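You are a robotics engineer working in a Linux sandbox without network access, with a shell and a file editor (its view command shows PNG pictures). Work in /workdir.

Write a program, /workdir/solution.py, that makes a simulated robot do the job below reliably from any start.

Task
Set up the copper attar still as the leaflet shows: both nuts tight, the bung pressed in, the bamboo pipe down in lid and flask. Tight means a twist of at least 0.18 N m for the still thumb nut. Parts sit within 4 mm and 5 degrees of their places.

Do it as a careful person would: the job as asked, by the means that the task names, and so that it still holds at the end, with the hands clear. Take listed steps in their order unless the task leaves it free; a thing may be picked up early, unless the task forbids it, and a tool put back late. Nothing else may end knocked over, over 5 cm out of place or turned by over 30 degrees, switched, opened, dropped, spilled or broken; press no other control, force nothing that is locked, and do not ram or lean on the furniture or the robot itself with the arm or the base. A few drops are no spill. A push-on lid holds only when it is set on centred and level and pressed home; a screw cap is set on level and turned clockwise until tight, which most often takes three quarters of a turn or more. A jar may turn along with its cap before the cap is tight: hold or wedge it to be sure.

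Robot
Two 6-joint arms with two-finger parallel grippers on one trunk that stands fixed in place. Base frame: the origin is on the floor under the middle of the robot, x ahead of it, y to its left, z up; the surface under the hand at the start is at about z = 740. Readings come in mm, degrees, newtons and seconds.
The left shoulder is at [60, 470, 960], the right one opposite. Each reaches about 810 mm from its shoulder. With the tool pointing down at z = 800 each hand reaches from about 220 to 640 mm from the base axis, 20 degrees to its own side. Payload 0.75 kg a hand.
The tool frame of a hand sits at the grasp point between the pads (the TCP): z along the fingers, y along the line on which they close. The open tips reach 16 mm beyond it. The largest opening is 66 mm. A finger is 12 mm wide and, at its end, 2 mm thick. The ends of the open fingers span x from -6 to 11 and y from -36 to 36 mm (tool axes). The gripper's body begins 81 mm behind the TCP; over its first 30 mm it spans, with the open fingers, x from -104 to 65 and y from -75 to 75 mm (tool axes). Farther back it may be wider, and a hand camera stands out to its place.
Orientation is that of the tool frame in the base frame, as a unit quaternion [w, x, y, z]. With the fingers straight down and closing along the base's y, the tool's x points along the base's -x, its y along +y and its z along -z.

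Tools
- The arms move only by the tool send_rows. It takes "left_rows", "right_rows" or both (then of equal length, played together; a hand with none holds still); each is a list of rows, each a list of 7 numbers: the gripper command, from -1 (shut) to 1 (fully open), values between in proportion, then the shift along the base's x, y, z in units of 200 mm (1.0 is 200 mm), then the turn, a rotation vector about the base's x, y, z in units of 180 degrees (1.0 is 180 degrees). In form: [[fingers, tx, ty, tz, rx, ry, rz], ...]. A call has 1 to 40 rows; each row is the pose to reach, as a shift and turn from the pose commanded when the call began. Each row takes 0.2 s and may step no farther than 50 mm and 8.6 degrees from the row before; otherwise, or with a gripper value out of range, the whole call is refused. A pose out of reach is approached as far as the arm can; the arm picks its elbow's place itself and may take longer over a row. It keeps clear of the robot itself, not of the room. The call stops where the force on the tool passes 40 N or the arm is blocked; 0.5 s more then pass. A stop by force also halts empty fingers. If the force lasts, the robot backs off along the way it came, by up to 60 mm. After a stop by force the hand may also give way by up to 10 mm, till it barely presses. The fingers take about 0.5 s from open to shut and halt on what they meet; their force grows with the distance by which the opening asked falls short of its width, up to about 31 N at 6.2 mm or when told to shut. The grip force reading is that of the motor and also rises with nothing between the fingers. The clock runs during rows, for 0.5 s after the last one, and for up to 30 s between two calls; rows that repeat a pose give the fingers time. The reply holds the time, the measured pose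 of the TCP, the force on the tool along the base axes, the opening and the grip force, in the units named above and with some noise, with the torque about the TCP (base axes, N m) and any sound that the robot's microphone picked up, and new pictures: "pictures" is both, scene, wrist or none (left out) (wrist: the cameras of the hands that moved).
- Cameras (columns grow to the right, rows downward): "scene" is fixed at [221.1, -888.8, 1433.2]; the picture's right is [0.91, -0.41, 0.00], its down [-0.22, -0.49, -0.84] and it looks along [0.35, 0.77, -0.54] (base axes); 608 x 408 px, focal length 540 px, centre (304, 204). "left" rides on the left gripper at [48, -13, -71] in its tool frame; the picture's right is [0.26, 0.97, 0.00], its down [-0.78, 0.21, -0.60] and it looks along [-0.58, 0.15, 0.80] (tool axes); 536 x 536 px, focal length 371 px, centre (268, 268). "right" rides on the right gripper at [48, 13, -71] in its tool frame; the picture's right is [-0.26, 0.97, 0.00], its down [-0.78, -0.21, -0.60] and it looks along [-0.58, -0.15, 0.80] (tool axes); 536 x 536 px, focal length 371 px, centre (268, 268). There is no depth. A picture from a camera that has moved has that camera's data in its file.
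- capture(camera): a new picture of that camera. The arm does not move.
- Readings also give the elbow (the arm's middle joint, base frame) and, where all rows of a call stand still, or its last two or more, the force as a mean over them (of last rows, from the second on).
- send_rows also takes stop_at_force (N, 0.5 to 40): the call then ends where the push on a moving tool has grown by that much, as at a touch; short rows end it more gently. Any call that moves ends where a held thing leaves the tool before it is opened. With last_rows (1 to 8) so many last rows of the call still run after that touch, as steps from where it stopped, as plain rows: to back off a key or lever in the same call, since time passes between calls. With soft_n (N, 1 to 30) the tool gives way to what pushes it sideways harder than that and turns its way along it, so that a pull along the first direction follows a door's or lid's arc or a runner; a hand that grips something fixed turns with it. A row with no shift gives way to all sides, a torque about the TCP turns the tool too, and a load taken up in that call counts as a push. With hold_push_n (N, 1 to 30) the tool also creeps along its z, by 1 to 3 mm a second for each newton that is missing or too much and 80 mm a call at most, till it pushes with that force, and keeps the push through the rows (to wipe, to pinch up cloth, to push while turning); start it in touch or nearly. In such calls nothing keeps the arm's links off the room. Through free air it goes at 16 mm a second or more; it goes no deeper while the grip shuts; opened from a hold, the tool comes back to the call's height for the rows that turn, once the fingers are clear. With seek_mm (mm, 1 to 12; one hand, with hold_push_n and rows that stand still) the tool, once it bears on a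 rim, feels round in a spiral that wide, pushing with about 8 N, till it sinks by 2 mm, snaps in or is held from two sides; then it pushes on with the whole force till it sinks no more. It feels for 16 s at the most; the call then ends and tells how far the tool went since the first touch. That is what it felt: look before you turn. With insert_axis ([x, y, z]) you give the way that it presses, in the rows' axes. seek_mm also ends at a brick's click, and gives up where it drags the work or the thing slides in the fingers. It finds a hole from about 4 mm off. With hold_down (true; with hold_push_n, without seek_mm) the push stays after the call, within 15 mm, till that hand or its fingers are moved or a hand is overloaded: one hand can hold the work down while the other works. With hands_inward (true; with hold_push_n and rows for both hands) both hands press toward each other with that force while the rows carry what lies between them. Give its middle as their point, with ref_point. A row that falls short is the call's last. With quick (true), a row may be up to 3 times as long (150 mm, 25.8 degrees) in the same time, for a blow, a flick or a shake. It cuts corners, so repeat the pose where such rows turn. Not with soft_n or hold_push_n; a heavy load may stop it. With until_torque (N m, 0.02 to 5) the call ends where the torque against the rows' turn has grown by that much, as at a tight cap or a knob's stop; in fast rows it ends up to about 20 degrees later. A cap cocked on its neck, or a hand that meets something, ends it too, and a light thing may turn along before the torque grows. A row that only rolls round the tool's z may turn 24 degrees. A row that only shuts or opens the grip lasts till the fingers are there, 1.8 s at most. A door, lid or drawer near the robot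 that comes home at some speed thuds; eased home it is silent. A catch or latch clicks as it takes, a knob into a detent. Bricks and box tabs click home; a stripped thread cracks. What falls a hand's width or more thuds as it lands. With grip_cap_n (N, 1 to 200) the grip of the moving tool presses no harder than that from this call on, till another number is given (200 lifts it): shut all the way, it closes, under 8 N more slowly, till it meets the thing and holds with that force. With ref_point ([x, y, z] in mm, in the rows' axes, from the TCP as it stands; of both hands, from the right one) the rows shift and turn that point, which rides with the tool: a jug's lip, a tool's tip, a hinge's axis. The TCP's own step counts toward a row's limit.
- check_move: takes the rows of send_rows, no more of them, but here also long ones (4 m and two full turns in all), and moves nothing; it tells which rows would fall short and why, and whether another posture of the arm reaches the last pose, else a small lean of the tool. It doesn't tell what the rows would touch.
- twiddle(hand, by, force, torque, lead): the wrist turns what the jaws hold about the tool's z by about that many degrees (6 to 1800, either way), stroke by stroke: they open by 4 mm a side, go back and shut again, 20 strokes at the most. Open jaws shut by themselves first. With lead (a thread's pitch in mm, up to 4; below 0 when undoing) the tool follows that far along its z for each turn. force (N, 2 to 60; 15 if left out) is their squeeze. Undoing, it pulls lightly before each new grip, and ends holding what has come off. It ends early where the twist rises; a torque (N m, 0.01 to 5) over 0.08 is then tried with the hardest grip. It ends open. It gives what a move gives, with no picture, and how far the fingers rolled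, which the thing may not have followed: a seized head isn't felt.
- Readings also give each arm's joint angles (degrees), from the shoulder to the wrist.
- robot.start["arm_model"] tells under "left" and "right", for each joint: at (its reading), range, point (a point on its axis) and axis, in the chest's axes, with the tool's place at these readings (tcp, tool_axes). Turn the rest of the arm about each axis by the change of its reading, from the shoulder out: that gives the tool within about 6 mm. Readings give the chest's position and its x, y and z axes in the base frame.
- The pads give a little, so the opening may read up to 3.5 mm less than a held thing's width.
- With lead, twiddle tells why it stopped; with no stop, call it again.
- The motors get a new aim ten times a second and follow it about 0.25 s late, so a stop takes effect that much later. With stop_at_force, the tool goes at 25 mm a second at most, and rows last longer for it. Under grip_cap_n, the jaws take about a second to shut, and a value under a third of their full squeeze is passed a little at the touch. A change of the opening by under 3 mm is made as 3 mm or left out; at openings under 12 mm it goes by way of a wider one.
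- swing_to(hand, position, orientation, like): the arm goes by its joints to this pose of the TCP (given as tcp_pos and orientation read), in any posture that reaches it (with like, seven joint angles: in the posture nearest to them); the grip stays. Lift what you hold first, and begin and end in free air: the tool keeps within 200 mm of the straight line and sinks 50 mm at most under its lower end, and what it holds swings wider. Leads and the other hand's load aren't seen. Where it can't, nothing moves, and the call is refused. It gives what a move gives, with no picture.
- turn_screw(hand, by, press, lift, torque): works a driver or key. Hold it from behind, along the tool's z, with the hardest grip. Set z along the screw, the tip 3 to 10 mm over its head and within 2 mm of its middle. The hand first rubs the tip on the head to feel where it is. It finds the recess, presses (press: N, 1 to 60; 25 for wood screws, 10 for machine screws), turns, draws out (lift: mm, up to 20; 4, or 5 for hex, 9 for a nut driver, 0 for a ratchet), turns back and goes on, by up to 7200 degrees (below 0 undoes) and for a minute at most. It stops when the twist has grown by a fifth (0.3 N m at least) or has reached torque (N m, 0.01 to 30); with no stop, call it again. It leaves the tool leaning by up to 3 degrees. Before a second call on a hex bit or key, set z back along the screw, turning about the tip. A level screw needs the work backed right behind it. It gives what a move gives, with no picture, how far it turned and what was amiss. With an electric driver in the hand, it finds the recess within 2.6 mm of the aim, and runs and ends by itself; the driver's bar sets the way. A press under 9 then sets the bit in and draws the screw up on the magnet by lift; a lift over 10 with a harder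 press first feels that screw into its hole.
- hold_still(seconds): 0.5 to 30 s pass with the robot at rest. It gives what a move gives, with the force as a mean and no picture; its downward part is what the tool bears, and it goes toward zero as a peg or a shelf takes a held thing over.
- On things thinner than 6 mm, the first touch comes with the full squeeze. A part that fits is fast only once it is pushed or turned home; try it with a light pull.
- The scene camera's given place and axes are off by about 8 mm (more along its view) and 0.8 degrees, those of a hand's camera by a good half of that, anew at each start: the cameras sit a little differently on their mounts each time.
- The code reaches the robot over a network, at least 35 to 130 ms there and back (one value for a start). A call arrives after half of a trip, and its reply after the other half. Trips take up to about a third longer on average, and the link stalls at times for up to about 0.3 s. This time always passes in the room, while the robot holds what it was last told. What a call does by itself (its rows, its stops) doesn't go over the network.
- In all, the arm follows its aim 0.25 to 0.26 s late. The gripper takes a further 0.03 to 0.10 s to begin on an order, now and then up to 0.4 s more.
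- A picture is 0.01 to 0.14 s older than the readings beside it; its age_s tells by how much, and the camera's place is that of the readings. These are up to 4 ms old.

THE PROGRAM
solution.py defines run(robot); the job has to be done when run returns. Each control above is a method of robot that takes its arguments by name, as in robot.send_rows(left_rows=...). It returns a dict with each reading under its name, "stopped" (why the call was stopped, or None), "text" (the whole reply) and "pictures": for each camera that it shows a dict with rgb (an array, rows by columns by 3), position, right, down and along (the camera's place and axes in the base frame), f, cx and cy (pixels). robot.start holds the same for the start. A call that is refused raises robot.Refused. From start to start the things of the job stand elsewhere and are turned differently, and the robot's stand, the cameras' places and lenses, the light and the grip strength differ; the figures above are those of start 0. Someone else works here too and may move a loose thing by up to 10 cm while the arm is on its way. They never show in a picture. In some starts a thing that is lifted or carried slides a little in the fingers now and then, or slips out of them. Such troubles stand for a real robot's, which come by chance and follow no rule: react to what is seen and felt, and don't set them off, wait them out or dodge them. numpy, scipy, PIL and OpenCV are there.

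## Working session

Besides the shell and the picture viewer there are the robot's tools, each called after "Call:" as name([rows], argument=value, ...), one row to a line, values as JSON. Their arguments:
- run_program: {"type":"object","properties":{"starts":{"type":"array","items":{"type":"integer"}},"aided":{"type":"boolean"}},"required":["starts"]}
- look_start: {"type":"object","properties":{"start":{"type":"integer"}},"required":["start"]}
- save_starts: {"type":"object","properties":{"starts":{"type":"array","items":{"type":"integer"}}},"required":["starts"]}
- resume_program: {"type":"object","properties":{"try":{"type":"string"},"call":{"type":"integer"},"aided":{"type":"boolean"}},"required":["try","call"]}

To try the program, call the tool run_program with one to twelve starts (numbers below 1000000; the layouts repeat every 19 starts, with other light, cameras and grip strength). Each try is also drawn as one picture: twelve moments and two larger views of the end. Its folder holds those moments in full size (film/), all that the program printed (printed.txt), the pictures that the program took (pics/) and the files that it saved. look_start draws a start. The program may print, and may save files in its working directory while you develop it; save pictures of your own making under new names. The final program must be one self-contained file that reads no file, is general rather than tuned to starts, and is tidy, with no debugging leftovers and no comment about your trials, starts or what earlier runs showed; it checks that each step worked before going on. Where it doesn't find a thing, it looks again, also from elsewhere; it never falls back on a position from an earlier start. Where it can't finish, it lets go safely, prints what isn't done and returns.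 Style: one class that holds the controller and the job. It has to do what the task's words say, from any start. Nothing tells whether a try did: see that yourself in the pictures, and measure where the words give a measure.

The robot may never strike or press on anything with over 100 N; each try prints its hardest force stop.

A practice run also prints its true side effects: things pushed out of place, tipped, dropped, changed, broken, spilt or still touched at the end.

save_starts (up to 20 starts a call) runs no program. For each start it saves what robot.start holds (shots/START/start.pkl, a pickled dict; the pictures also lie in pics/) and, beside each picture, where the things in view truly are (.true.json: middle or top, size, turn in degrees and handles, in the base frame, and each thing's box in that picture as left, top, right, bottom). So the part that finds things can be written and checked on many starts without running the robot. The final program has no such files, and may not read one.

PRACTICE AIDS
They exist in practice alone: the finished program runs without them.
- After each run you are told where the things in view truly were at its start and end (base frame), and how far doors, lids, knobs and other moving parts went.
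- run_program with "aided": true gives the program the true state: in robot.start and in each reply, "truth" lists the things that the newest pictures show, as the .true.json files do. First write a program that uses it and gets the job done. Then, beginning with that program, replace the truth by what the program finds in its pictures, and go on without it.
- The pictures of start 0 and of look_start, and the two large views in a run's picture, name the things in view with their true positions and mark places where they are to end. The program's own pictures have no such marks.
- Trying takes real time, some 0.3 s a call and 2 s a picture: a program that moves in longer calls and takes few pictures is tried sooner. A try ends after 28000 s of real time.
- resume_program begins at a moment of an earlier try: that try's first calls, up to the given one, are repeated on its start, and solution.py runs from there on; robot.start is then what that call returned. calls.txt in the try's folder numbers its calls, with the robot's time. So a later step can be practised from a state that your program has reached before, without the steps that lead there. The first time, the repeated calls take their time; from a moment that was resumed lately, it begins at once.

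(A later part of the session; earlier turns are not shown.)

```bash
cd /workdir; cat src/i_class_job.py src/z_run.py; cat dev/hooks.py dev/x_all.py dev/x_r.py dev/build.sh
```

```text
    # ------------------------------------------------------------ the job

    def get_ready(self, name, again):
        """Finds the parts, and fetches the nuts from behind the stove while a hand can still get there."""
        if not again or "stove" not in self.things:
            self.take_stock()
        for nut in NUTS:
            behind = (self.things[nut].pose - self.seat_pose("pot"))[:2, 3] if nut in self.things else (0, 0)
            if behind[X] > 0 and length(behind) < 180:
                self.locate(nut)
                self.move_aside(nut, self.plan(nut, aside=True))

    def move_aside(self, name, plan):
        self.pick(name, plan)
        self.measure(plan.arm, [])
        self.set_down(plan.arm, plan.spot)

    def uncover(self, name):
        """Takes away any loose nut that lies on a part or leans against it."""
        def cloud(of):
            return apply(self.things[of].pose, shape_of(of).points[::2])

        for nut in NUTS:
            if nut in self.things and nut not in (name, *self.built) and cdist(cloud(nut), cloud(name)).min() < 3:
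                self.locate(nut)
                if cdist(cloud(nut), cloud(name)).min() < 3:
                    self.move_aside(nut, self.plan(nut, aside=True))

    def install(self, name, again):
        """Takes a part from wherever it is to its seat, by way of the other hand if need be."""
        if again or name not in self.things or name in NUTS:
            self.locate(name)
        if not self.sits(name, SEATS[name].proud):
            self.uncover(name)
            plan = self.plan(name)
            for _ in range(3):
                if plan.spot is not None:
                    self.move_aside(name, plan)
                    plan = self.plan(name)
            self.pick(name, plan)
            self.put_in(name, plan)
            self.let_go(plan.arm, plan.hold.opening)
            if not self.inspect(name, SEATS[name].proud):
                raise RuntimeError(f"the {name} hasn't stayed in its seat")
        self.built.append(name)

    def clamp(self, name, again):
        """Runs the handier nut almost down, so that the lid stays level, and then tightens both."""
        if again:
            self.centre_pot()
        near, far = sorted(NUTS, key=lambda nut: self.things[nut].pose[X, 3])
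        for nut, turns in ((near, EASY_TURNS), (far, MOST_TURNS), (near, MOST_TURNS)):
            if self.threads[nut].turns < turns and not self.is_tight(nut):
                self.screw(nut, turns)
        self.centre_pot()
        for nut in NUTS:
            if not (self.is_tight(nut) and self.sits(nut) and self.sits(name)):
                self.threads[nut].turns = EASY_TURNS
                del self.threads[nut].torques[-8:]
                raise RuntimeError(f"the {nut} isn't down and tight")

    def press_home(self, name, again):
        """Presses on the bung's head with the fingertips till it snaps in."""
        if again:
            self.locate(name)
        plan = self.plan(name)
        arm = plan.arm
        self.approach(name, plan)
        arm.opening = 24
        on_top = self.things[name].pose @ shift(z=10.5) @ plan.grasp
        self.lower(arm, on_top, 4, FINGERTIPS, 1)
        self.lower(arm, on_top, -6, FINGERTIPS)
        snapped = self.press(arm, PRESS_FORCE)
        self.rise(arm, 50)
        self.set_fingers(arm, 66)
        if not (self.inspect(name, -1) and (snapped or again)):
            raise RuntimeError(f"the {name} may not be right in")

    def line_up(self, name, again):
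        """Shifts tub and flask within their play, till the bung is as far from the spout as the pipe needs."""
        for leeway in 0.15 * np.arange(6) + again:
            spout, tub, flask = self.see_receiver()
            DEBUG and print("  span", np.round(spout, 1), np.round(tub, 1), np.round(flask, 1))
            way = np.array([np.clip(spout[X] + SPAN, TUB_X - 2, TUB_X + 2.6), 0]) - flask
            if abs(way[X]) < 1 + leeway and length(flask - (TUB_X, 0)) < 3.6:
                return
            if (flask + way - tub)[X] > 2.2 or abs(tub[Y]) > 1.8:
                self.nudge("tub", (TUB_X + 1.8, 0) - tub, 0)
            else:
                self.nudge(name, way + 0.7 * unit(way), 4)
        raise RuntimeError(f"the {name} doesn't line up with the spout")

    def free_hands(self):
        """Leaves what is held in its seat or on the table, and draws the hands back."""
        for arm in self.arms:
            name = arm.held
            if name and self.reading(arm, "finger_gap") > arm.plan.hold.width - 6 and name not in self.built \
                    and not self.near_seat(name):
                maps = self.free_room(name)
                spots = sorted(self.free_spots(name, maps),
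                               key=lambda spot: abs(length((spot[:3, 3] - shoulder(arm.side))[:2]) - 400))
                for arm.in_hand, spot in itertools.product((arm.in_hand, inverse(arm.plan.grasp)), spots):
                    with contextlib.suppress(RuntimeError):
                        if arm.held:
                            self.set_down(arm, spot)
            if arm.held or not arm.parked and arm.opening < 66:
                self.let_go(arm)

    def persist(self, step, name):
        """Does a step, and begins it afresh where it goes wrong; tells whether it got done."""
        for attempt in range(ATTEMPTS):
            try:
                step(name, attempt > 0)
                return True
            except (RuntimeError, self.robot.Refused) as trouble:
                print(f"Setback: {trouble}.")
                with contextlib.suppress(RuntimeError, self.robot.Refused):
                    self.free_hands()
        return False

    def run(self):
        after = {NUTS[-1]: [(self.clamp, "lid")], "bung": [(self.press_home, "bung"), (self.line_up, "flask")]}
        steps = [(self.get_ready, "parts")]
        for name in SEATS:
            steps += [(self.install, name), *after.get(name, ())]
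        while steps and self.persist(*steps[0]):
            del steps[0]
        for arm in self.arms * 2:
            with contextlib.suppress(RuntimeError, self.robot.Refused):
                self.park(arm)
        undone = ", ".join(f"{step.__name__.replace('_', ' ')} {name}" for step, name in steps)
        print(f"Not done: {undone}." if steps else "The still is set up.")


def run(robot):
    StillBuilder(robot).run()

# ---- dev hooks
import time as _t, pickle as _pk
DEBUG=True
np.set_printoptions(suppress=True,linewidth=200)
_N={'clay stove':'stove','spirit burner':'burner','still pot':'pot','steam sieve':'sieve','petal basket':'basket','sealing ring':'ring','still lid':'lid','cooling tub':'tub','receiver flask':'flask','bamboo pipe':'pipe','still thumb nut':'nut','cork bung':'bung','nut holder':'holder','pipe holder':'rack','leaflet':'leaflet'}
def _f(a,n=1): return '('+','.join('%.*f'%(n,x) for x in a)+')'
_LOG=open('dev.txt','w')
_print=print
def print(*a,**k): _print(*a,**k,file=_LOG,flush=True)
def _state(b): return dict(arms=[dict(vars(a)) for a in b.arms],things={n:t.pose for n,t in b.things.items()},rest={k:v for k,v in vars(b).items() if k not in('arms','things','robot','reply')})
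def save(b,tag):
    _pk.dump(_state(b),open('state_%s.pkl'%tag,'wb'));print('\n== saved',tag,'call',b.robot.n,'t=%d'%b.reply['time_s'],'cpu %d'%_t.process_time())
def restore(b,f):
    s=_pk.load(open(f,'rb'))
    for a,d in zip(b.arms,s['arms']): vars(a).update(d);a.body=body_points(a.side)
    for n,p in s['things'].items(): b.suppose(n,p)
    vars(b).update(s['rest'])
def _wrap(name,show):
    f=getattr(StillBuilder,name)
    def g(self,*a,**k):
        try: r=f(self,*a,**k)
        except RuntimeError:
            if name in('confirm','measure'): _snap(self,'FAIL '+name,2)
            raise
        show(self,r,*a,**k);return r
    setattr(StillBuilder,name,g)
_last={}
_V=open('views.pkl','wb')
def _snap(b,tag,n=1):
    _pk.dump((tag,b.robot.n,_state(b),[(c,v.arm.name,v.joints,v.gap,v.lens,[x.pose for x in v.blinds]) for c,v in _last['v'][-n:]]),_V);_V.flush()
_wrap('photograph',lambda b,r,*a:_last.update(v=(_last.get('v',[])+[(b.robot.n,r)])[-4:]))
_wrap('agreement',lambda b,r,*a:_last.update(s=r))
_wrap('plan',lambda b,r,n,*a,**k:print(' plan',n,r.arm.name,'cost %.1f'%r.cost,'tilt %.0f'%lean(r.grasp@DOWN),'w',r.hold.width,'at',_f(b.things[n].pose[:3,3],0),'lean %.0f'%lean(b.things[n].pose),'' if r.spot is None else 'via'+_f(r.spot[:2,3],0)) or _last.update(g=r.grasp))
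_wrap('confirm',lambda b,r,a,n:print('  confirm#%d %.2f'%(b.robot.n,_last['s']),end='') or _snap(b,'confirm '+n))
_wrap('pick',lambda b,r,n,p:print('  gap',b.reading(p.arm,'finger_gap')))
_P=shift(3,0,13)
_wrap('measure',lambda b,r,a,*k:print('  hold#%d'%(b.robot.n),_f(difference(inverse(_P)@a.in_hand@_last.get('g',inverse(a.in_hand))@_P,SAME))) or _snap(b,'hold '+a.held,2))
_wrap('inspect',lambda b,r,n,*a:print('  inspect#%d %.2f'%(b.robot.n,_last['s']),r) or _snap(b,'inspect '+n,3))
def _sound(b,r,*a,**k):
    for k,v in b.reply.items():
        if 'sound' in k or 'heard' in k: print('  SOUND#%d'%b.robot.n,v)
_wrap('send',_sound)
def _tr(b,arm,*what):
    r=b.robot.capture(camera=arm.name);t=r.get('truth')
    if not t: return
    t=t['things'] if isinstance(t,dict) else t
    print('  truth',[(x['name'].split()[-1],_f(x['centre'],0),x.get('yaw'),x.get('tilt')) for x in t if any(w in x['name'] for w in what or('pot','thumb')) and 'holder' not in x['name']])
_wrap('see_pot',lambda b,r:_snap(b,'see_pot',2))
_persist=StillBuilder.persist
_skip=[None]
def _p(b,step,name):
    tag=step.__name__[:5]+'_'+name
    if _skip[0] and _skip[0]!=tag: return True
    _skip[0]=None
    save(b,tag);r=_persist(b,step,name)
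    if name=='parts': print({n:_f(t.pose[:3,3],0) for n,t in b.things.items() if n in NUTS},[n for n in SHAPES if n not in b.things])
    return r
StillBuilder.persist=_p
_wrap('find',lambda b,r,v,n,**k:k and print('  find',n,r,_f(b.things[n].pose[:3,3]) if r else '','lean %d'%lean(b.things[n].pose) if r else ''))
_wrap('look_closely',lambda b,r,n:print('  close#%d'%b.robot.n,n,r,'%.2f'%_last['s']) or _snap(b,'close '+n,2))
def resume(robot,d,tag,state=None):
    b=StillBuilder(Logged(robot));restore(b,'/workdir/runs/%s/state_%s.pkl'%(d,state or tag));_skip[0]=tag;return b
def _rep(b,tag):
    views=[b.photograph(a) for a in b.arms if not a.parked]
    for names in (['lid'],['flask','bung'],['pipe']): b.refit(views,names,IN_SEAT)
    s=inverse(b.things['stove'].pose);P=s@b.things['pipe'].pose
    print('\n',tag,'spout',_f(apply(s@b.things['lid'].pose,[0,0,50])),'foot',_f(b.on_stove('flask')),'bung',_f(b.on_stove('bung')),'short',_f(apply(P,[-LEG_X,0,56])),'long',_f(apply(P,[LEG_X,0,0])),'rot',_f(rotation_vector(P)))
ATTEMPTS=3
def run(robot):
    b=StillBuilder(Logged(robot));b.run()
ATTEMPTS=1
_wrap('see_receiver',lambda b,r:_tr(b,[a for a in b.arms if not a.parked][0],'lid','flask','tub','bung'))
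def run(robot):
    b=resume(robot,'035_start0','line__flask','insta_pipe');b.run()
    for k in range(2):
        b.reply=b.robot.hold_still(seconds=30);b.inspect('pipe',0);print(b.on_stove('lid'),b.on_stove('bung'),lean(b.things['bung'].pose))
#!/bin/bash
# concatenates the sources; with an argument, solution.py becomes a dev wrapper round that experiment
cd /workdir; cat src/*.py > dev/still.py
if [ -n "$1" ]; then (cat dev/still.py; echo; echo "import sys; sys.path.insert(0,'/workdir/dev'); from logw import Logged"; cat dev/hooks.py dev/$1) > solution.py; else cp dev/still.py solution.py; fi
python3 -m py_compile solution.py; wc -l solution.py
```

```bash
cd /workdir; cat src/g_class_see.py
```

```text
    # ------------------------------------------------------------ seeing

    def photograph(self, arm):
        picture = self.robot.capture(camera=arm.name)["pictures"][arm.name]
        if arm.mount is None:
            arm.mount = arm.nominal = inverse(self.read_pose(arm)) @ camera_pose(picture)
        joints = joint_angles(arm.side, camera_pose(picture) @ inverse(arm.nominal))
        view = Record(arm=arm, joints=joints, gap=self.reading(arm, "finger_gap"), rgb=picture["rgb"],
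                      lens=np.array([picture["f"], picture["cx"] - 0.5, picture["cy"] - 0.5]),
                      blinds=self.limbs(self.other(arm)), distances={})
        if arm.grey is not None:
            self.develop(view)
        return view

    @staticmethod
    def develop(view):
        """Adds what the searches work on; the colour flags are 0 where the fingers hide the scene."""
        view.image = cv2.GaussianBlur(16 * np.sqrt(view.rgb.astype(np.float32)), (0, 0), 0.7)
        view.flags = colour_flags(view.rgb, view.arm.grey) * ~finger_mask(view.arm.mount, view)

    def camera(self, view):
        return self.tool(view.arm, view.joints) @ view.arm.mount

    def calibrate_camera(self, arm):
        """Finds how the camera sits on the hand, from the fingers against the wall."""
        fits = []
        for place in FACING_WALL:
            self.travel(arm, reach_pose(arm.side, *place))
            views = []
            for opening in (20, 43, 66):
                self.set_fingers(arm, opening)
                views.append(self.photograph(arm))
            fits.append(fit_mount(views, arm.mount))
            if fits[-1][1] > 0.85:
                break
        arm.mount = max(fits, key=lambda fit: fit[1])[0]
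        arm.lens, arm.window = views[-1].lens, np.uint8(~finger_mask(arm.mount, views[-1]))

    def survey(self, arm, aside=0):
        """Pictures of the arm's half of the table, from many sides."""
        views = []
        for swing, *place in SURVEY:
            pose = reach_pose(arm.side, swing + aside, *place)[None]
            if self.hand_clearance(arm, self.free_room(), pose, self.solve(arm, pose))[0] == MARGINS[-1]:
                arm.opening = 66
                self.travel(arm, pose[0])
                views.append(self.photograph(arm))
        return views

    def edges_in(self, view, name, border=-4):
        """The points of a thing's outline that a picture should show, a few pixels apart."""
        thing, camera = self.things[name], self.camera(view)
        eye, turned_by = camera[:3, 3], thing.pose[:3, :3].T
        points, tangents, outward, colours, rim = outline(thing.shape, apply(inverse(thing.pose), eye))
        points = apply(thing.pose, points)
        local = apply(inverse(camera), points)
        pixels, scale = project(view.lens, local), view.lens[0] / np.maximum(local[:, Z], 1)
        use = (local[:, Z] > 20) & (abs(pixels - view.lens[1:]) < view.lens[1:] + border).all(axis=1)
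        use = np.flatnonzero(use & (np.arange(len(use)) * 0.618 % 1 < scale * EDGE_STEP / 2.5))
        if border < 0 and len(use):
            use = use[sample(view.flags, pixels[use, None])[:, 0] > 0]
        for other in (*self.things.values(), *view.blinds):
            to_eye = eye - points[use]
            use = use[first_hit(other, points[use], unit(to_eye)) > length(to_eye)]
        normals = edge_normals(view.lens, local[use], tangents[use] @ turned_by @ camera[:3, :3])
        inward = -(normals * local[use, :2]).sum(axis=1) / local[use, Z]
        slopes = np.c_[normals, inward] @ camera[:3, :3].T * scale[use, None]
        sign = np.where((slopes * (outward[use] @ turned_by)).sum(axis=1) < 0, -1, 1)[:, None]
        return Record(points=points[use], pixels=pixels[use], normals=normals * sign, slopes=slopes * sign,
                      colours=colours[use], rim=rim[use], scale=scale[use], count=len(use))

    def match(self, view, name, reach):
        """How far the picture's edges lie from a thing's outline, and the weight of each finding."""
        seen = self.edges_in(view, name, reach if reach > 10 else -4)
        if seen.count < 8:
            return seen, np.zeros(seen.count), np.zeros(seen.count)
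        if reach > 10:
            moved, score = best_shift(view.flags, seen, reach)
            return seen, seen.normals @ moved, np.full(seen.count, max(score - 0.2, 0) / seen.count)
        offsets, found = find_edges(view.image, seen.pixels, seen.normals, reach, 5, view.flags, seen.colours)
        return seen, offsets, found * np.where(seen.rim, 1, 0.5) / (2 + 0.5 * seen.scale ** 2)

    def agreement(self, views, *names):
        """The share of the things' outlines that the pictures show where they should be."""
        agreeing, total = 0, 5
        for view, name in itertools.product(views, names):
            seen, offsets, weights = self.match(view, name, 4)
            worth = np.where(seen.rim, 1, 0.3)
            agreeing += worth[(weights > 0) & (abs(offsets) < 0.8 + 0.5 * seen.scale)].sum()
            total += worth.sum()
        return agreeing / total

    def group(self, names, spread, frame=None):
        """Things that a fit moves as one, by about this spread along and round the frame's axes."""
        first = self.things[names[0]]
        if frame is None:
            frame = shift(*apply(first.pose, first.shape.middle))
            spread = spread * (1, 1, 1, 1, 1, first.shape.period > 0 or lean(first.pose) > 15)
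        return Record(names=names, spread=np.array(spread, float), frame=frame)

    def fit(self, views, groups, reaches, calibrate=False):
        """Moves groups of things, and if asked the arms' errors, till outlines lie on the pictures' edges."""
        spread = np.concatenate([ARM_ERROR_SPREAD * calibrate] * 2 + [group.spread for group in groups])
        state = np.zeros(len(spread))
        state[:36] = np.concatenate([arm.error / ARM_ERROR_SPREAD for arm in self.arms])
        for reach in reaches:
            rows = []
            for view, (k, group) in itertools.product(views, enumerate(groups)):
                arm, first = view.arm, 18 * (view.arm.side < 0)
                screws = np.vstack([joint_screws(arm.side, view.joints + arm.error[:6]),
                                    frame_screws(shift(*shoulder(arm.side))),
                                    frame_screws(self.tool(arm, view.joints))])
                for name in group.names:
                    seen, offsets, weights = self.match(view, name, reach)
                    pull = np.c_[seen.slopes, np.cross(seen.points, seen.slopes)]
                    slopes = np.zeros((seen.count, len(spread)))
                    slopes[:, first:first + 18] = -pull @ screws.T
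                    slopes[:, 36 + 6 * k:42 + 6 * k] = pull @ frame_screws(group.frame).T
                    rows.append((slopes * spread, offsets, weights))
            step = robust_step(*map(np.concatenate, zip(*rows)), state, max(0.6, reach / 5))
            state += step
            step *= spread
            for arm, change in zip(self.arms, step[:36].reshape(2, 18)):
                arm.error = arm.error + change
                arm.foot, arm.tip = about(shoulder(arm.side), motion(arm.error[6:12])), motion(arm.error[12:])
            for group, change in zip(groups, step[36:].reshape(-1, 6)):
                moved = group.frame @ motion(change) @ inverse(group.frame)
                group.frame = moved @ group.frame
                for name in group.names:
                    self.things[name].pose = moved @ self.things[name].pose

    def strays(self, view, name, poses, limit):
        """For each of many poses, how far a thing's outline strays from the picture's edges."""
        seen = self.edges_in(view, name)
        if seen.count < 8:
            return 0
        use = np.arange(0, seen.count, 1 + seen.count // 160)
        own = apply(inverse(self.things[name].pose), seen.points[use])
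        pixels = project(view.lens, carried(inverse(self.camera(view)) @ poses, own))
        column, row = np.clip(pixels + 0.5, 0, len(view.rgb) - 1).astype(int).transpose(2, 0, 1)
        facing = np.round(np.arctan2(*seen.normals[use].T[::-1]) * 8 / np.pi).astype(int) % 8
        apart = np.zeros(row.shape)
        for colours in set(seen.colours[use]):
            if colours not in view.distances:
                view.distances[colours] = edge_distances(view, colours)
            those = seen.colours[use] == colours
            apart[:, those] = view.distances[colours][facing[those], row[:, those], column[:, those]]
        costs = np.where(sample(view.flags, pixels) > 0, np.minimum(apart / (1.5 + limit * seen.scale[use]), 1), 0.7)
        return costs @ np.where(seen.rim[use], 1, 0.5)

    def hunt(self, views, group):
        """Searches widely round a group's pose, in ever narrower rounds of random trials."""
        chance, kept = np.random.default_rng(0), np.zeros((30, 6))
        starts = {name: self.things[name].pose for name in group.names}
        for width in 0.65 ** np.arange(8):
            trials = np.vstack([kept, np.repeat(kept, 80, axis=0) + chance.normal(size=(2400, 6)) * width])
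            moves = np.tile(SAME, (len(trials), 1, 1))
            moves[:, :3, 3] = trials[:, :3] * group.spread[:3]
            moves[:, :3, :3] = Rotation.from_rotvec(trials[:, 3:] * group.spread[3:], degrees=True).as_matrix()
            moves = group.frame @ moves @ inverse(group.frame)
            costs = length(trials) + sum(self.strays(view, name, moves @ starts[name], 6 * width)
                                         for view in views for name in starts)
            kept = trials[np.argsort(costs)[:30]]
            for name, start in starts.items():
                self.things[name].pose = moves[costs.argmin()] @ start

    def refit(self, views, names, spread, frame=None):
        """Fits things that have probably stayed put, but may have moved as one; tells how well they then show."""
        def place(poses):
            for name, pose in zip(names, poses):
                self.things[name].pose = pose

        starts, results = [self.things[name].pose for name in names], []
        for freedom in (0.1, 1, 3):
            place(starts)
            if freedom >= 1:
                self.hunt(views, self.group(names, spread * freedom, frame))
            self.fit(views, [self.group(names, spread * 0.15, frame)], (4, 3, 3))
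            results.append((self.agreement(views, *names) - 0.03 * min(freedom, 2),
                            [self.things[name].pose for name in names]))
            score, poses = max(results, key=lambda result: result[0])
            if freedom >= 1 and score > SURE - 0.1:
                break
        DEBUG and print("  " + names[0], [round(float(r[0]), 2) for r in results], end="")
        place(poses)
        return score

    def suppose(self, name, pose):
        self.things[name] = Record(shape=shape_of(name), pose=pose)

    def likely_poses(self, views, name, attitudes, count):
        """Where on the table the pictures' colours fit a thing's ground plan, in any of the attitudes."""
        shape, layers = shape_of(name), {}
        cameras = [inverse(self.camera(view)) for view in views]
        yaws = turn(Z, np.arange(0, shape.period or 1, 5))
        poses = [yaw @ attitude for attitude in attitudes for yaw in yaws]
        best, which = np.zeros(VOTE_CELLS, np.float32), np.zeros(VOTE_CELLS, int)
        for k, pose in enumerate(poses):
            score = np.zeros(VOTE_CELLS, np.float32)
            marks = plan_marks(shape, pose)
            for colour, height, inside, outside in marks:
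                if (colour, height) not in layers:
                    layers[colour, height] = colour_layer(views, cameras, colour, TABLE + height)
                for (i, j), add in ((inside, np.add), (outside, np.subtract)):
                    add(score, layers[colour, height][i:i + VOTE_CELLS[0], j:j + VOTE_CELLS[1]], out=score)
            score /= len(marks)
            which[score > best] = k
            best = np.maximum(best, score)
        peaks = np.argwhere((best == cv2.dilate(best, np.ones((9, 9), np.uint8))) & (best > 0.06))
        peaks = sorted(peaks, key=lambda peak: -best[tuple(peak)])[:count]
        return [shift(*VOTE_CORNER + VOTE_CELL * peak, TABLE) @ poses[which[tuple(peak)]] for peak in peaks]

    def find_landmark(self, views, name):
        """A rough place for a large thing, from pictures whose cameras may be degrees off."""
        guesses = []
        for view in views[::2]:
            guesses += [pose for pose in self.likely_poses([view], name, [SAME], 1)
                        if all(length(difference(pose, guess)) > 40 for guess in guesses)]

        def support(pose):
            self.suppose(name, pose)
            scores = (best_shift(view.flags, self.edges_in(view, name, 50), 50)[1] for view in views)
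            return 0 if self.overlaps(name, 0.5) else sum(score ** 2 for score in scores)

        if guesses:
            self.suppose(name, max(guesses, key=support))

    def overlaps(self, name, share):
        """Whether a thing's middle is nearer to another's than this share of their sizes."""
        thing = self.things[name]
        return any(length((apply(other.pose, other.shape.middle) - apply(thing.pose, thing.shape.middle))[:2])
                   < share * 2 * min(other.shape.radius, thing.shape.radius)
                   for other in self.things.values() if other is not thing)

    def calibrate_arms(self, views):
        """Finds the joints' true zeros, as those with which all pictures agree on the landmarks."""
        for arm in self.arms:
            own = [view for view in views if view.arm is arm]
            table = [(x, y, TABLE) for x in range(260, 640, 12) for y in range(-560, 561, 12)]
            greys = np.vstack([sample(view.rgb * ~finger_mask(arm.mount, view)[..., None],
                                      project(view.lens, apply(inverse(self.camera(view)), table))[None])[0]
                               for view in own])
            arm.grey = table_grey(greys[greys.min(axis=1) > 0])
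            for view in own:
                self.develop(view)
        for name in LANDMARKS:
            self.find_landmark(views, name)
        self.fit(views, [self.group([name], SLIDING) for name in self.things], (60, 30, 14, 8, 5), calibrate=True)

    def best_pose(self, views, name, guesses, spread, reaches, enough=1.0):
        """Fits a thing from each guess and keeps the best; tells how well that agrees with the pictures."""
        best, best_pose = 0.0, None
        for guess in guesses:
            self.suppose(name, guess)
            before, score = -1.0, 0.25
            while score > before + 0.05:
                self.fit(views, [self.group([name], spread)], reaches)
                before, score = score, self.agreement(views, name)
                if score > SURE:
                    break
            if best_pose is None or score > best:
                best, best_pose = score, self.things[name].pose
            if best > enough:
                break
        if best_pose is not None:
            self.suppose(name, best_pose)
        return best

    def find_attitude(self, views, name):
        """Tries a thing that may have tipped over every way up, where it lies."""
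        thing = self.things[name]
        views = sorted(views, key=lambda view: -self.edges_in(view, name).count)[:4]
        tips = [SAME, turn(Y, 180)] + [turn(Z, yaw) @ turn(Y, tilt) for tilt in (47, 95) for yaw in range(0, 360, 45)]
        middle = apply(thing.pose, thing.shape.middle)
        guesses = [shift(*middle) @ tip @ shift(*-thing.shape.middle) for tip in tips]
        score = self.best_pose(views, name, guesses, TUMBLING, (12, 7, 5, 3))
        if lean(self.things[name].pose) > 15:
            return score
        middle = apply(self.things[name].pose, thing.shape.middle)
        return self.best_pose(views, name, [shift(*middle - thing.shape.middle)], SLIDING + PERCHED, (4, 3))

    def find(self, views, name, fallen=False):
        """Searches the pictures for a thing anywhere on the table; tells whether it was found."""
        self.things.pop(name, None)
        heights, shape, results = self.free_room()[0], shape_of(name), [(0.0, SAME)]

        def places(attitudes, count):
            poses = self.likely_poses(views, name, attitudes, 30)
            clouds = (apply(pose, shape.points) for pose in poses)
            return [pose for pose, cloud in zip(poses, clouds)
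                    if (cloud[:, Z] < heights[map_cells(cloud)] - 2).mean() < 0.3][:count]

        def attempt(guesses, spread, reaches):
            for guess in guesses:
                if results[-1][0] <= SURE:
                    score = self.best_pose(views, name, [guess], spread, reaches)
                    if name in NUTS and score > 0.2:
                        score = self.find_attitude(views, name)
                    results.append((score, self.things[name].pose))

        flips = turn(Z, [0, 180] if shape.period == 360 else [0])
        standing = places([shift(z=z) for z in STANDS_AT.get(name, (0,))], 4 if name in NUTS else 8)
        attempt([pose @ flip for pose in standing for flip in flips], SLIDING + PERCHED * (name in NUTS), (8, 4))
        for height in (0, PLATE) if fallen and results[-1][0] <= SURE else ():
            attempt(places([shift(z=height) @ pose for pose in (SAME, *tipped_attitudes(shape))], 4), TUMBLING, (30, 12, 7, 4))
        score, pose = max(results, key=lambda result: result[0])
        self.suppose(name, pose)
        if score < SEEN:
            del self.things[name]
        return score >= SEEN

    def viewpoints(self, arm, name, taken, elevation, farther):
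        """Tool poses from which the arm can look at a thing, and how much each would show."""
        thing = self.things[name]
        middle = apply(thing.pose, thing.shape.middle)
        ahead = middle - shoulder(arm.side)
        facing = shift(*middle) @ turn(Z, np.degrees(np.arctan2(ahead[Y], ahead[X])))
        poses = np.array([facing @ turn(X, roll) @ turn(Y, -tilt) @ turn(Z, yaw) @ DOWN
                          @ shift(*-apply(arm.mount, np.multiply(sight, distance + farther + thing.shape.radius)))
                          for roll in (-20, 0, 20) for tilt in (-20, 0, 15, 30, 45)
                          for yaw in (-150, -100, -60, -30, 0, 30, 60, 100, 150)
                          for distance in (120, 170, 260) for sight in (UP, (0, -0.28, 0.96))])
        joints = self.solve(arm, poses)
        poses, joints = poses[joint_room(joints) > 0], joints[joint_room(joints) > 0]
        if not len(poses):
            return []
        eyes = (poses @ arm.mount)[:, :3, 3]
        points = apply(thing.pose, thing.shape.points[::1 + len(thing.shape.points) // 60])
        rays = unit(eyes[:, None] - points).reshape(-1, 3)
        shown = sample(arm.window, project(arm.lens, carried(inverse(poses @ arm.mount), points))).ravel() > 0
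        for other in (*self.things.values(), *self.limbs(self.other(arm))):
            if other is not thing:
                shown &= np.isinf(first_hit(other, np.tile(points, (len(eyes), 1)), rays))
        directions = unit(eyes - middle)
        worth = shown.reshape(len(eyes), len(points)).mean(axis=1) - length(eyes - middle) / 700
        worth -= abs(directions[:, Z] - np.sin(np.radians(elevation))) + abs(joints - arm.aim).max(axis=1) / 1000
        for view in taken:
            worth -= 0.5 * np.maximum(0, 1 - length(directions - unit(self.camera(view)[:3, 3] - middle)) / 0.9)
        maps = self.free_room(beside=self.other(arm) if self.other(arm).held else None)
        clear = self.hand_clearance(arm, maps, poses, joints) == MARGINS[-1]
        return [(value, arm, pose) for value, pose in zip(worth[clear], poses[clear])]

    def look_at(self, name, views, count=1, elevation=55, farther=0):
        """Adds close pictures of a thing's place, each from a new side."""
        for _ in range(count):
            choices = [choice for arm in self.arms if not arm.held
                       for choice in self.viewpoints(arm, name, views, elevation, farther)]
            if choices:
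                _, arm, pose = max(choices, key=lambda choice: choice[0] - 0.1 * choice[1].parked)
                arm.opening = 66
                self.travel(arm, pose)
                views = views + [self.photograph(arm)]
        return views

    def take_stock(self):
        """Calibrates cameras and arms, and finds everything on the table."""
        views = []
        for arm in self.arms:
            self.swing(arm, self.solve(arm, reach_pose(arm.side, *PARKED)))
        for arm in reversed(self.arms):
            self.calibrate_camera(arm)
            views += self.survey(arm)
        self.calibrate_arms(views)
        self.things = {}
        for name in [name for name in SHAPES if name != "nut"]:
            self.find(views, name)
        self.fit(views, [self.group([name], SLIDING) for name in self.things], (6, 4, 3), calibrate=True)
        for name in NUTS:
            self.find(views, name)
        missing = [name for name in ("stove", *SEATS) if name not in self.things]
        if missing:
            views += [view for arm in self.arms for view in self.survey(arm, 14)]
            for name in missing:
                self.find(views, name, fallen=name in SEATS)
        if "stove" not in self.things:
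            raise RuntimeError("the stove isn't to be seen")
        return views

    def look_closely(self, name):
        """Checks a thing's pose from two sides; tells whether it is there."""
        views = self.look_at(name, [], 2, 40)
        if name in NUTS and not self.near_seat(name):
            return self.find_attitude(views, name) > SEEN + 0.1
        return self.refit(views, [name], IN_SEAT) > SEEN + 0.1

    def locate(self, name):
        """Finds a part again: where it was last, then round about, then on the whole table."""
        if name in self.things:
            if self.look_closely(name):
                return
            if self.find(self.look_at(name, [], 3, 70, 150), name, fallen=True) and self.look_closely(name):
                return
        self.searches += 1
        views = [view for arm in self.arms for view in self.survey(arm, 17 * self.searches % 29 - 10)]
        if not (self.find(views, name, fallen=True) and self.look_closely(name)):
            self.things.pop(name, None)
            raise RuntimeError(f"the {name} isn't to be seen")
```

```bash
cd /workdir; sed -n 331,352p src/h_class_work.py; cat src/b_parts.py src/d_room.py
```

```text
    def see_receiver(self):
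        """Sees where spout, tub and flask stand on the stove."""
        for name in ("tub", "flask", "bung"):
            self.things[name].pose = self.seat_pose(name)
        views = self.look_at("flask", self.look_at("lid", [], 1, 50, 60), 2, 45, 30)
        for names in (["stove"], ["lid"], ["tub"], self.stack("flask")):
            if self.refit(views, names, NUDGED) < SEEN:
                raise RuntimeError(f"the {names[0]} isn't where it was")
        return [self.on_stove(name) for name in ("lid", "tub", "flask")]

    def nudge(self, name, way, lift):
        """Shifts a part in its seat, along and across the stove."""
        plan, way = self.plan(name, stay=True), self.things["stove"].pose[:2, :2] @ way
        self.take_hold(name, plan)
        goal = shift(*way) @ self.tool(plan.arm)
        for height in sorted({lift, 0}, reverse=True):
            self.lower(plan.arm, goal, height, plan.arm.in_hand[None, :3, 3], 0.6 + 0.2 * height)
        self.let_go(plan.arm, plan.hold.opening)

# ---------------------------------------------------------------- the parts

COPPER, WOOD, YELLOW, PINK, BLUE, PALE, GREY, ANY = (1 << bit for bit in range(8))
UNSEEN = 0
EDGE_STEP = 1.5
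THIN = 4.0


def spaced(extent):
    """Fractions that put points along an edge of this extent."""
    count = max(1, int(extent / EDGE_STEP))
    return (np.arange(count)[:, None] + 0.5) / count


def edge_rows(points, tangent, face_a, face_b):
    return np.stack(np.broadcast_arrays(points, tangent, face_a, face_b), axis=1)


def turned(colour, profile, at=SAME):
    """A body of revolution; its (r, z) profile runs out along the bottom and up the outside."""
    starts = np.array(profile, float)
    ends = np.roll(starts, -1, axis=0)
    along, extent = unit(ends - starts), length(ends - starts)
    faces = np.c_[along[:, 1], -along[:, 0]]
    edges, flanks = [], []
    for i, (radius, height) in enumerate(starts):
        under_thin_plate = faces[i - 1, 1] < -0.9 and faces[i, 0] > 0.99 and extent[i] < THIN
        if radius > 0 and not under_thin_plate:
            angle = 2 * np.pi * spaced(2 * np.pi * radius)
            out = np.c_[np.cos(angle), np.sin(angle), 0 * angle]
            sides = (out * face[0] + UP * face[1] for face in faces[[i - 1, i]])
            edges.append(edge_rows(out * radius + UP * height, np.cross(UP, out), *sides))
        if faces[i, 0] > 0.05:
            points = starts[i] + spaced(extent[i]) * (ends[i] - starts[i])
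            flanks += [np.r_[point, faces[i]] for point in points]
    walls = [(a, b) for a, b in zip(starts, ends) if a[0] + b[0] > 0]
    return Record(colour=colour, at=at, edges=np.vstack(edges), flanks=np.array(flanks), walls=walls)


def tube(colour, inner, outer, bottom, top, at=SAME):
    return turned(colour, [(inner, bottom), (outer, bottom), (outer, top), (inner, top)], at)


def block(colour, x, y, z, at=SAME):
    bounds, axes, edges = np.sort(np.array([x, y, z], float)), np.eye(3), []
    size = bounds[:, 1] - bounds[:, 0]
    for axis, i, j in itertools.product(range(3), (0, 1), (0, 1)):
        u, v = (axis + 1) % 3, (axis + 2) % 3
        points = bounds[:, 0] + size * (spaced(size[axis]) * axes[axis] + i * axes[u] + j * axes[v])
        if size[Z] >= THIN or points[0, Z] > bounds[Z, 1] - 0.01:
            edges.append(edge_rows(points, axes[axis], axes[u] * (2 * i - 1), axes[v] * (2 * j - 1)))
    return Record(colour=colour, at=at, edges=np.vstack(edges), walls=None, bounds=bounds)


def solid(period, *pieces):
    """A part made of pieces; it looks the same after a turn by period (0: any turn)."""
    edges = np.vstack([p.edges @ p.at[:3, :3].T + np.outer([1, 0, 0, 0], p.at[:3, 3]) for p in pieces])
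    colours = np.concatenate([np.full(len(p.edges), p.colour, np.uint8) for p in pieces])
    points = edges[:, 0]
    middle = (points.min(axis=0) + points.max(axis=0)) / 2
    return Record(period=period, pieces=pieces, edges=edges, colours=colours, points=points,
                  sharp=(edges[:, 2] * edges[:, 3]).sum(axis=1) < 0.65,
                  middle=middle, radius=length(points - middle).max())


def cane(start, end, cut_off=False):
    """A length of bamboo between two (x, z) points, with round ends unless its start is cut off."""
    run = np.subtract(end, start)
    cap = np.array([(0, -8), (4, -6.9), (6.9, -4), (8, 0)])
    profile = np.vstack([[(0, 0), (8, 0)] if cut_off else cap, cap[::-1] * (1, -1) + (0, length(run))])
    return turned(YELLOW, profile, shift(start[0], 0, start[1]) @ turn(Y, np.degrees(np.arctan2(*run))))


PLATE, FIRE_X, TUB_X, STUD_Y, LEG_X = 14.0, -85.0, 90.0, 73.0, 87.5
BOTH = (1, -1)
SHAPES = dict(
    stove=solid(
        360, block(ANY, (-170, 170), (-85, 85), (0, 14)),
        turned(COPPER, [(63.8, 14), (76, 14), (76, 93), (73.8, 95), (65.2, 95), (63.5, 93)], shift(FIRE_X)),
        tube(ANY, 24, 27.5, 14, 19.3, shift(FIRE_X)), tube(COPPER, 53.8, 59.8, 14, 20.7, shift(TUB_X))),
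    leaflet=solid(
        360, block(PALE, (-210, 210), (0, 299), (-2, 0), shift(0, -96, 1) @ turn(X, 62))),
    pot=solid(
        180, turned(COPPER, [(0, 0), (36, 0), (48.6, 8.8), (56.8, 21), (59.4, 38), (58.3, 54), (54.3, 69.6),
                             (48.4, 83), (48.4, 90), (62, 90), (62, 93.2), (48.7, 93.2), (48.9, 99.6),
                             (46, 99.6), (46, 82), (55, 54), (54, 21), (33, 3), (0, 3)]),
        *(tube(PALE | GREY, 0, 3, 93.2, 121, shift(y=s * STUD_Y)) for s in BOTH),
        *(block(YELLOW, (-11, 11), (61 * s, 84 * s), (90, 93.2)) for s in BOTH),
        *(block(YELLOW | WOOD | COPPER, (-10, 10), (58 * s, 82 * s), (29.1, 33)) for s in BOTH)),
    lid=solid(
        180, turned(COPPER, [(10.5, 0), (62, 0), (62, 3), (46.8, 3), (41, 12.9), (27, 24.6), (13, 29.2),
                             (13, 52), (10.5, 52)]),
        *(block(YELLOW, (-11, 11), (61 * s, 85.5 * s), (0, 3)) for s in BOTH),
        *(tube(YELLOW, 0, 4, 2.9, 3.05, shift(y=s * STUD_Y)) for s in BOTH)),
    tub=solid(0, turned(BLUE, [(0, 0), (51.4, 0), (60, 64), (56.7, 64), (48.7, 4), (30, 4), (30, 10.5),
                               (27, 10.5), (27, 4), (0, 4)])),
    flask=solid(0, turned(COPPER, [(0, 0), (24.2, 0), (24.5, 9.3), (35.1, 21), (40.7, 36.3), (41, 49.7),
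                                   (35.4, 66.8), (14.7, 87.6), (14.7, 120.8), (16.5, 122), (16.7, 125.2),
                                   (11.5, 125.2), (11.5, 20), (0, 20)])),
    basket=solid(
        0, tube(YELLOW | WOOD, 37.6, 40, 0, 42), tube(YELLOW | WOOD, 6.1, 9.5, 0, 60),
        tube(PINK, 9.5, 37.6, 33, 36)),
    ring=solid(0, turned(PALE, [(52.5, 0), (58.7, 0), (61, 2.3), (61, 5.7), (58.7, 8), (52.5, 8),
                                (50.2, 5.7), (50.2, 2.3)])),
    rack=solid(
        360, block(WOOD, (-110, 110), (-25, 25), (0, 10)),
        block(WOOD, (-18, 18), (-18, 18), (10, 84), shift(-LEG_X)),
        block(WOOD, (-18, 18), (-18, 18), (10, 27.5), shift(LEG_X))),
    pipe=solid(
        360, cane((-LEG_X, 56), (-LEG_X, 98), True), cane((-LEG_X, 98), (-77.5, 106.1)),
        cane((-77.5, 106.1), (80, 77)), cane((80, 77), (LEG_X, 68)), cane((LEG_X, 0), (LEG_X, 68), True)),
    sieve=solid(
        0, tube(UNSEEN, 0, 30, 0, 18), tube(PALE, 0, 42.2, 18, 20.3),
        turned(PALE | GREY, [(0, 20.3), (4.8, 20.3), (4.8, 85), (2.3, 91), (0, 91)])),
    holder=solid(
        180, block(WOOD, (-50, 50), (-22, 22), (0, 12)),
        *(tube(ANY, 0, 2, 12, 20, shift(28 * s)) for s in BOTH)),
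    burner=solid(
        0, turned(YELLOW, [(0, 0), (21.5, 0), (22, 16.6), (8.8, 20.8), (8.8, 29.5), (0, 29.5)]),
        tube(ANY, 0, 3.1, 29.5, 34)),
    bung=solid(0, turned(WOOD, [(8.8, 0), (10.8, 0), (11.4, 12), (17, 12), (17, 24), (10.6, 24), (8.8, 21.3)])),
    nut=solid(0, turned(YELLOW, [(2.9, 0), (6.2, 0), (6.2, 6.6), (12.4, 6.6), (12.4, 16), (2.9, 16)])))


def shape_of(name):
    return SHAPES[name.split()[0]]


def tipped_attitudes(shape):
    """The ways in which a part can lie on the table when it doesn't stand upright."""
    hull = cv2.convexHull(shape.points[:, 1:].astype(np.float32))
    corners = cv2.approxPolyDP(hull, shape.radius / 20, True)[:, 0]
    attitudes = []
    for side in np.roll(corners, -1, axis=0) - corners:
        angle = np.degrees(np.arctan2(side[1], side[0])) % 360
        if length(side) > 0.6 * shape.radius and 20 < angle < (340 if shape.period == 360 else 190):
            tipped = turn(X, -angle)
            headings = turn(Z, [0] if shape.period == 360 else [0, 180] if shape.period else np.arange(0, 360, 15))
            attitudes += list(shift(z=-apply(tipped, shape.points)[:, Z].min()) @ headings @ tipped)
    return attitudes


def wall_distances(walls, origin, ray):
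    """For each wall of a turned piece, how far the rays go till they cross it (nan: never)."""
    rr, ro, oo = ((a[:, :2] * b[:, :2]).sum(axis=1) for a, b in ((ray, ray), (ray, origin), (origin, origin)))
    for (r0, z0), (r1, z1) in walls:
        if z0 == z1:
            way = (z0 - origin[:, Z]) / ray[:, Z]
            square = oo + 2 * way * ro + way * way * rr
            yield np.where((square - r0 * r0) * (square - r1 * r1) < 0, way, np.nan)
            continue
        slope = (r1 - r0) / (z1 - z0)
        radius, growth = r0 + slope * (origin[:, Z] - z0), slope * ray[:, Z]
        a, b, c = rr - growth ** 2, ro - radius * growth, oo - radius ** 2
        root = np.sqrt(b * b - a * c)
        for way in ((-b - root) / a, (-b + root) / a):
            height = origin[:, Z] + way * ray[:, Z]
            yield np.where((height - z0) * (height - z1) < 0, way, np.nan)


def first_hit(thing, origins, rays, skin=0.4):
    """How far unit rays go till they meet a thing."""
    ways = np.full(len(origins), np.inf)
    to_middle = apply(thing.pose, thing.shape.middle) - origins
    ahead = np.maximum((to_middle * rays).sum(axis=1), 0)
    near = np.flatnonzero(length(to_middle) ** 2 - ahead ** 2 < thing.shape.radius ** 2)
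    for piece in thing.shape.pieces if len(near) else ():
        frame = thing.pose @ piece.at
        origin, ray = (origins[near] - frame[:3, 3]) @ frame[:3, :3], rays[near] @ frame[:3, :3]
        with np.errstate(all="ignore"):
            if piece.walls:
                hits = np.array(list(wall_distances(piece.walls, origin, ray)))
            else:
                slabs = (piece.bounds.T[:, None] - origin) / ray
                hits = np.array([slabs.min(axis=0).max(axis=1), slabs.max(axis=0).min(axis=1)])
                hits[:, ~(hits[0] < hits[1])] = np.nan
            ways[near] = np.minimum(ways[near], np.where(hits > skin, hits, np.inf).min(axis=0))
    return ways


def outline(shape, eye):
    """The edges that show from an eye: points, tangents, outward directions, colours, silhouette flags."""
    points, tangents, face_a, face_b = shape.edges.transpose(1, 0, 2)
    front_a, front_b = ((face * (eye - points)).sum(axis=1) > 0 for face in (face_a, face_b))
    rim = front_a != front_b
    keep = (rim | (shape.sharp & front_a)) & (shape.colours != UNSEEN)
    found = [(points[keep], tangents[keep], (face_a + face_b)[keep], shape.colours[keep], rim[keep])]
    for piece, side in itertools.product(shape.pieces, BOTH):
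        if not piece.walls or piece.colour == UNSEEN:
            continue
        local = apply(inverse(piece.at), eye)
        r, z, out_r, out_z = piece.flanks.T
        cosine = (r + out_z * (z - local[Z]) / out_r) / max(length(local[:2]), 1e-6)
        keep = abs(cosine) < 0.97
        angle = np.arctan2(local[Y], local[X]) + side * np.arccos(np.clip(cosine, -1, 1))
        radial = np.c_[np.cos(angle), np.sin(angle)]
        at, along, out = (np.c_[radial * a[:, None], b][keep] @ piece.at[:3, :3].T
                          for a, b in ((r, z), (-out_z, out_r), (out_r, out_z)))
        found.append((at + piece.at[:3, 3], along, out,
                      np.full(len(at), piece.colour, np.uint8), np.ones(len(at), bool)))
    return [np.concatenate(column) for column in zip(*found)]


# ---------------------------------------------------------------- free room

CELL = 2.0
MAP_CORNER, MAP_CELLS = np.array([-100.0, -900.0]), np.array([560, 900])
MARGINS = (0, 2, 4, 6, 10, 16)
STAND_EDGE = np.array([178, 0, 836])


def box_points(x, y, z, step):
    """Points all over a box's surface."""
    ticks = [np.linspace(low, high, 2 + int((high - low) / step)) for low, high in (x, y, z)]
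    grid = np.stack(np.meshgrid(*ticks, indexing="ij"), axis=-1)
    surface = np.ones(grid.shape[:3], bool)
    surface[1:-1, 1:-1, 1:-1] = False
    return grid[surface]


def body_blocks(side):
    """The gripper's rail, housing, bracket, wrist and camera, in the tool frame."""
    boxes = (((-24, 16), (-75, 75), (-111, -80)), ((-36, 30), (-52, 52), (-111, -83)),
             ((-95, -35), (-42, 42), (-140, -89)), ((-106, -95), (-42, 42), (-140, -100)),
             ((-42, 42), (-42, 42), (-240, -111)))
    lens = turn(Z, -15 * side) @ shift(49.7, 0, -71) @ turn(Y, -37)
    return [*(block(UNSEEN, *box) for box in boxes), block(UNSEEN, (-8, 8), (-8, 8), (-20, -3), lens)]


def body_points(side):
    return np.vstack([apply(piece.at, box_points(*piece.bounds, 12)) for piece in body_blocks(side)])


HAND_SHAPE = solid(360, *body_blocks(1), body_blocks(-1)[-1])
FOREARM_SHAPE = solid(0, tube(UNSEEN, 0, 55, -FOREARM, 30))
FINGER_SHAPE = solid(360, *(block(UNSEEN, (-4 - 0.35 * back, 9 + 0.22 * back), (0.1 * back, 5 + 0.45 * back),
                                  (16 - back, 8 - back)) for back in range(0, 80, 8)))


def finger_points(gap):
    points = []
    for z in (16, 13, 10, 6, 2, -3, -8, -14, -20, -27, -34, -42, -50, -60, -70):
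        x0, x1, y0, y1 = (np.interp(-z, *np.array([(-s[0], s[k]) for s in FINGER]).T) for k in (1, 2, 3, 4))
        points += itertools.product(np.linspace(x0, x1, 4), (y0 + gap / 2, y1 + gap / 2), [z])
    return np.vstack([points, np.multiply(points, (1, -1, 1))])


def map_cells(points):
    cells = np.clip(((points[..., :2] - MAP_CORNER) / CELL + 0.5).astype(int), 0, MAP_CELLS - 1)
    return cells[..., 0], cells[..., 1]


def height_maps(things):
    """The height of everything on the table, widened by each of the margins."""
    heights = np.full(MAP_CELLS, TABLE, np.float32)
    heights[:map_cells(STAND_EDGE)[X]] = STAND_EDGE[Z]
    for side in BOTH:
        cv2.circle(heights, [int(c) for c in map_cells(shoulder(side))[::-1]], int(85 / CELL), TABLE + 160, -1)
    for thing in things:
        points = apply(thing.pose, thing.shape.points)
        ticks = [CELL * np.arange(points[:, k].min() // CELL, points[:, k].max() / CELL) for k in (X, Y)]
        tops = np.stack(np.meshgrid(*ticks, TABLE + 500), axis=-1).reshape(-1, 3)
        tops[:, Z] -= first_hit(thing, tops, np.broadcast_to(unit(np.array([1e-4, 1e-4, -1])), tops.shape))
        points = np.vstack([points, tops])
        np.maximum.at(heights, map_cells(points), points[:, Z])
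    kernels = (cv2.getStructuringElement(cv2.MORPH_ELLIPSE, (2 * int(m / CELL) + 1,) * 2) for m in MARGINS)
    return [cv2.dilate(heights, kernel) for kernel in kernels]


def carried(poses, points):
    """Points of the tool frame at each of several tool poses."""
    return points @ poses[:, :3, :3].transpose(0, 2, 1) + poses[:, None, :3, 3]


def clearance(maps, clouds, upward=True):
    """For each cloud of points, the widest margin that it keeps (-2: it touches something)."""
    cells, kept = map_cells(clouds), np.full(len(clouds), -2)
    for margin, heights in zip(MARGINS, maps):
        kept[(clouds[..., Z] > heights[cells] + margin * upward).all(axis=1)] = margin
    return kept


def forearm_points(poses, joints):
    """Points along the underside of the forearm, for each pose."""
    frames = turn(Z, joints[:, 0]) @ turn(Y, joints[:, 1] + joints[:, 2])
    frames[:, :3, 3] = poses[:, :3, 3] - HAND * poses[:, :3, 2]
    return carried(frames, np.array([(35, y, -z) for y in (-30, -10, 10, 30) for z in range(40, 300, 20)]))


def joint_room(joints):
    """How far the joints stay from the nearest of their limits."""
    return np.minimum(joints - JOINT_LOW, JOINT_HIGH - joints).min(axis=-1)
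```

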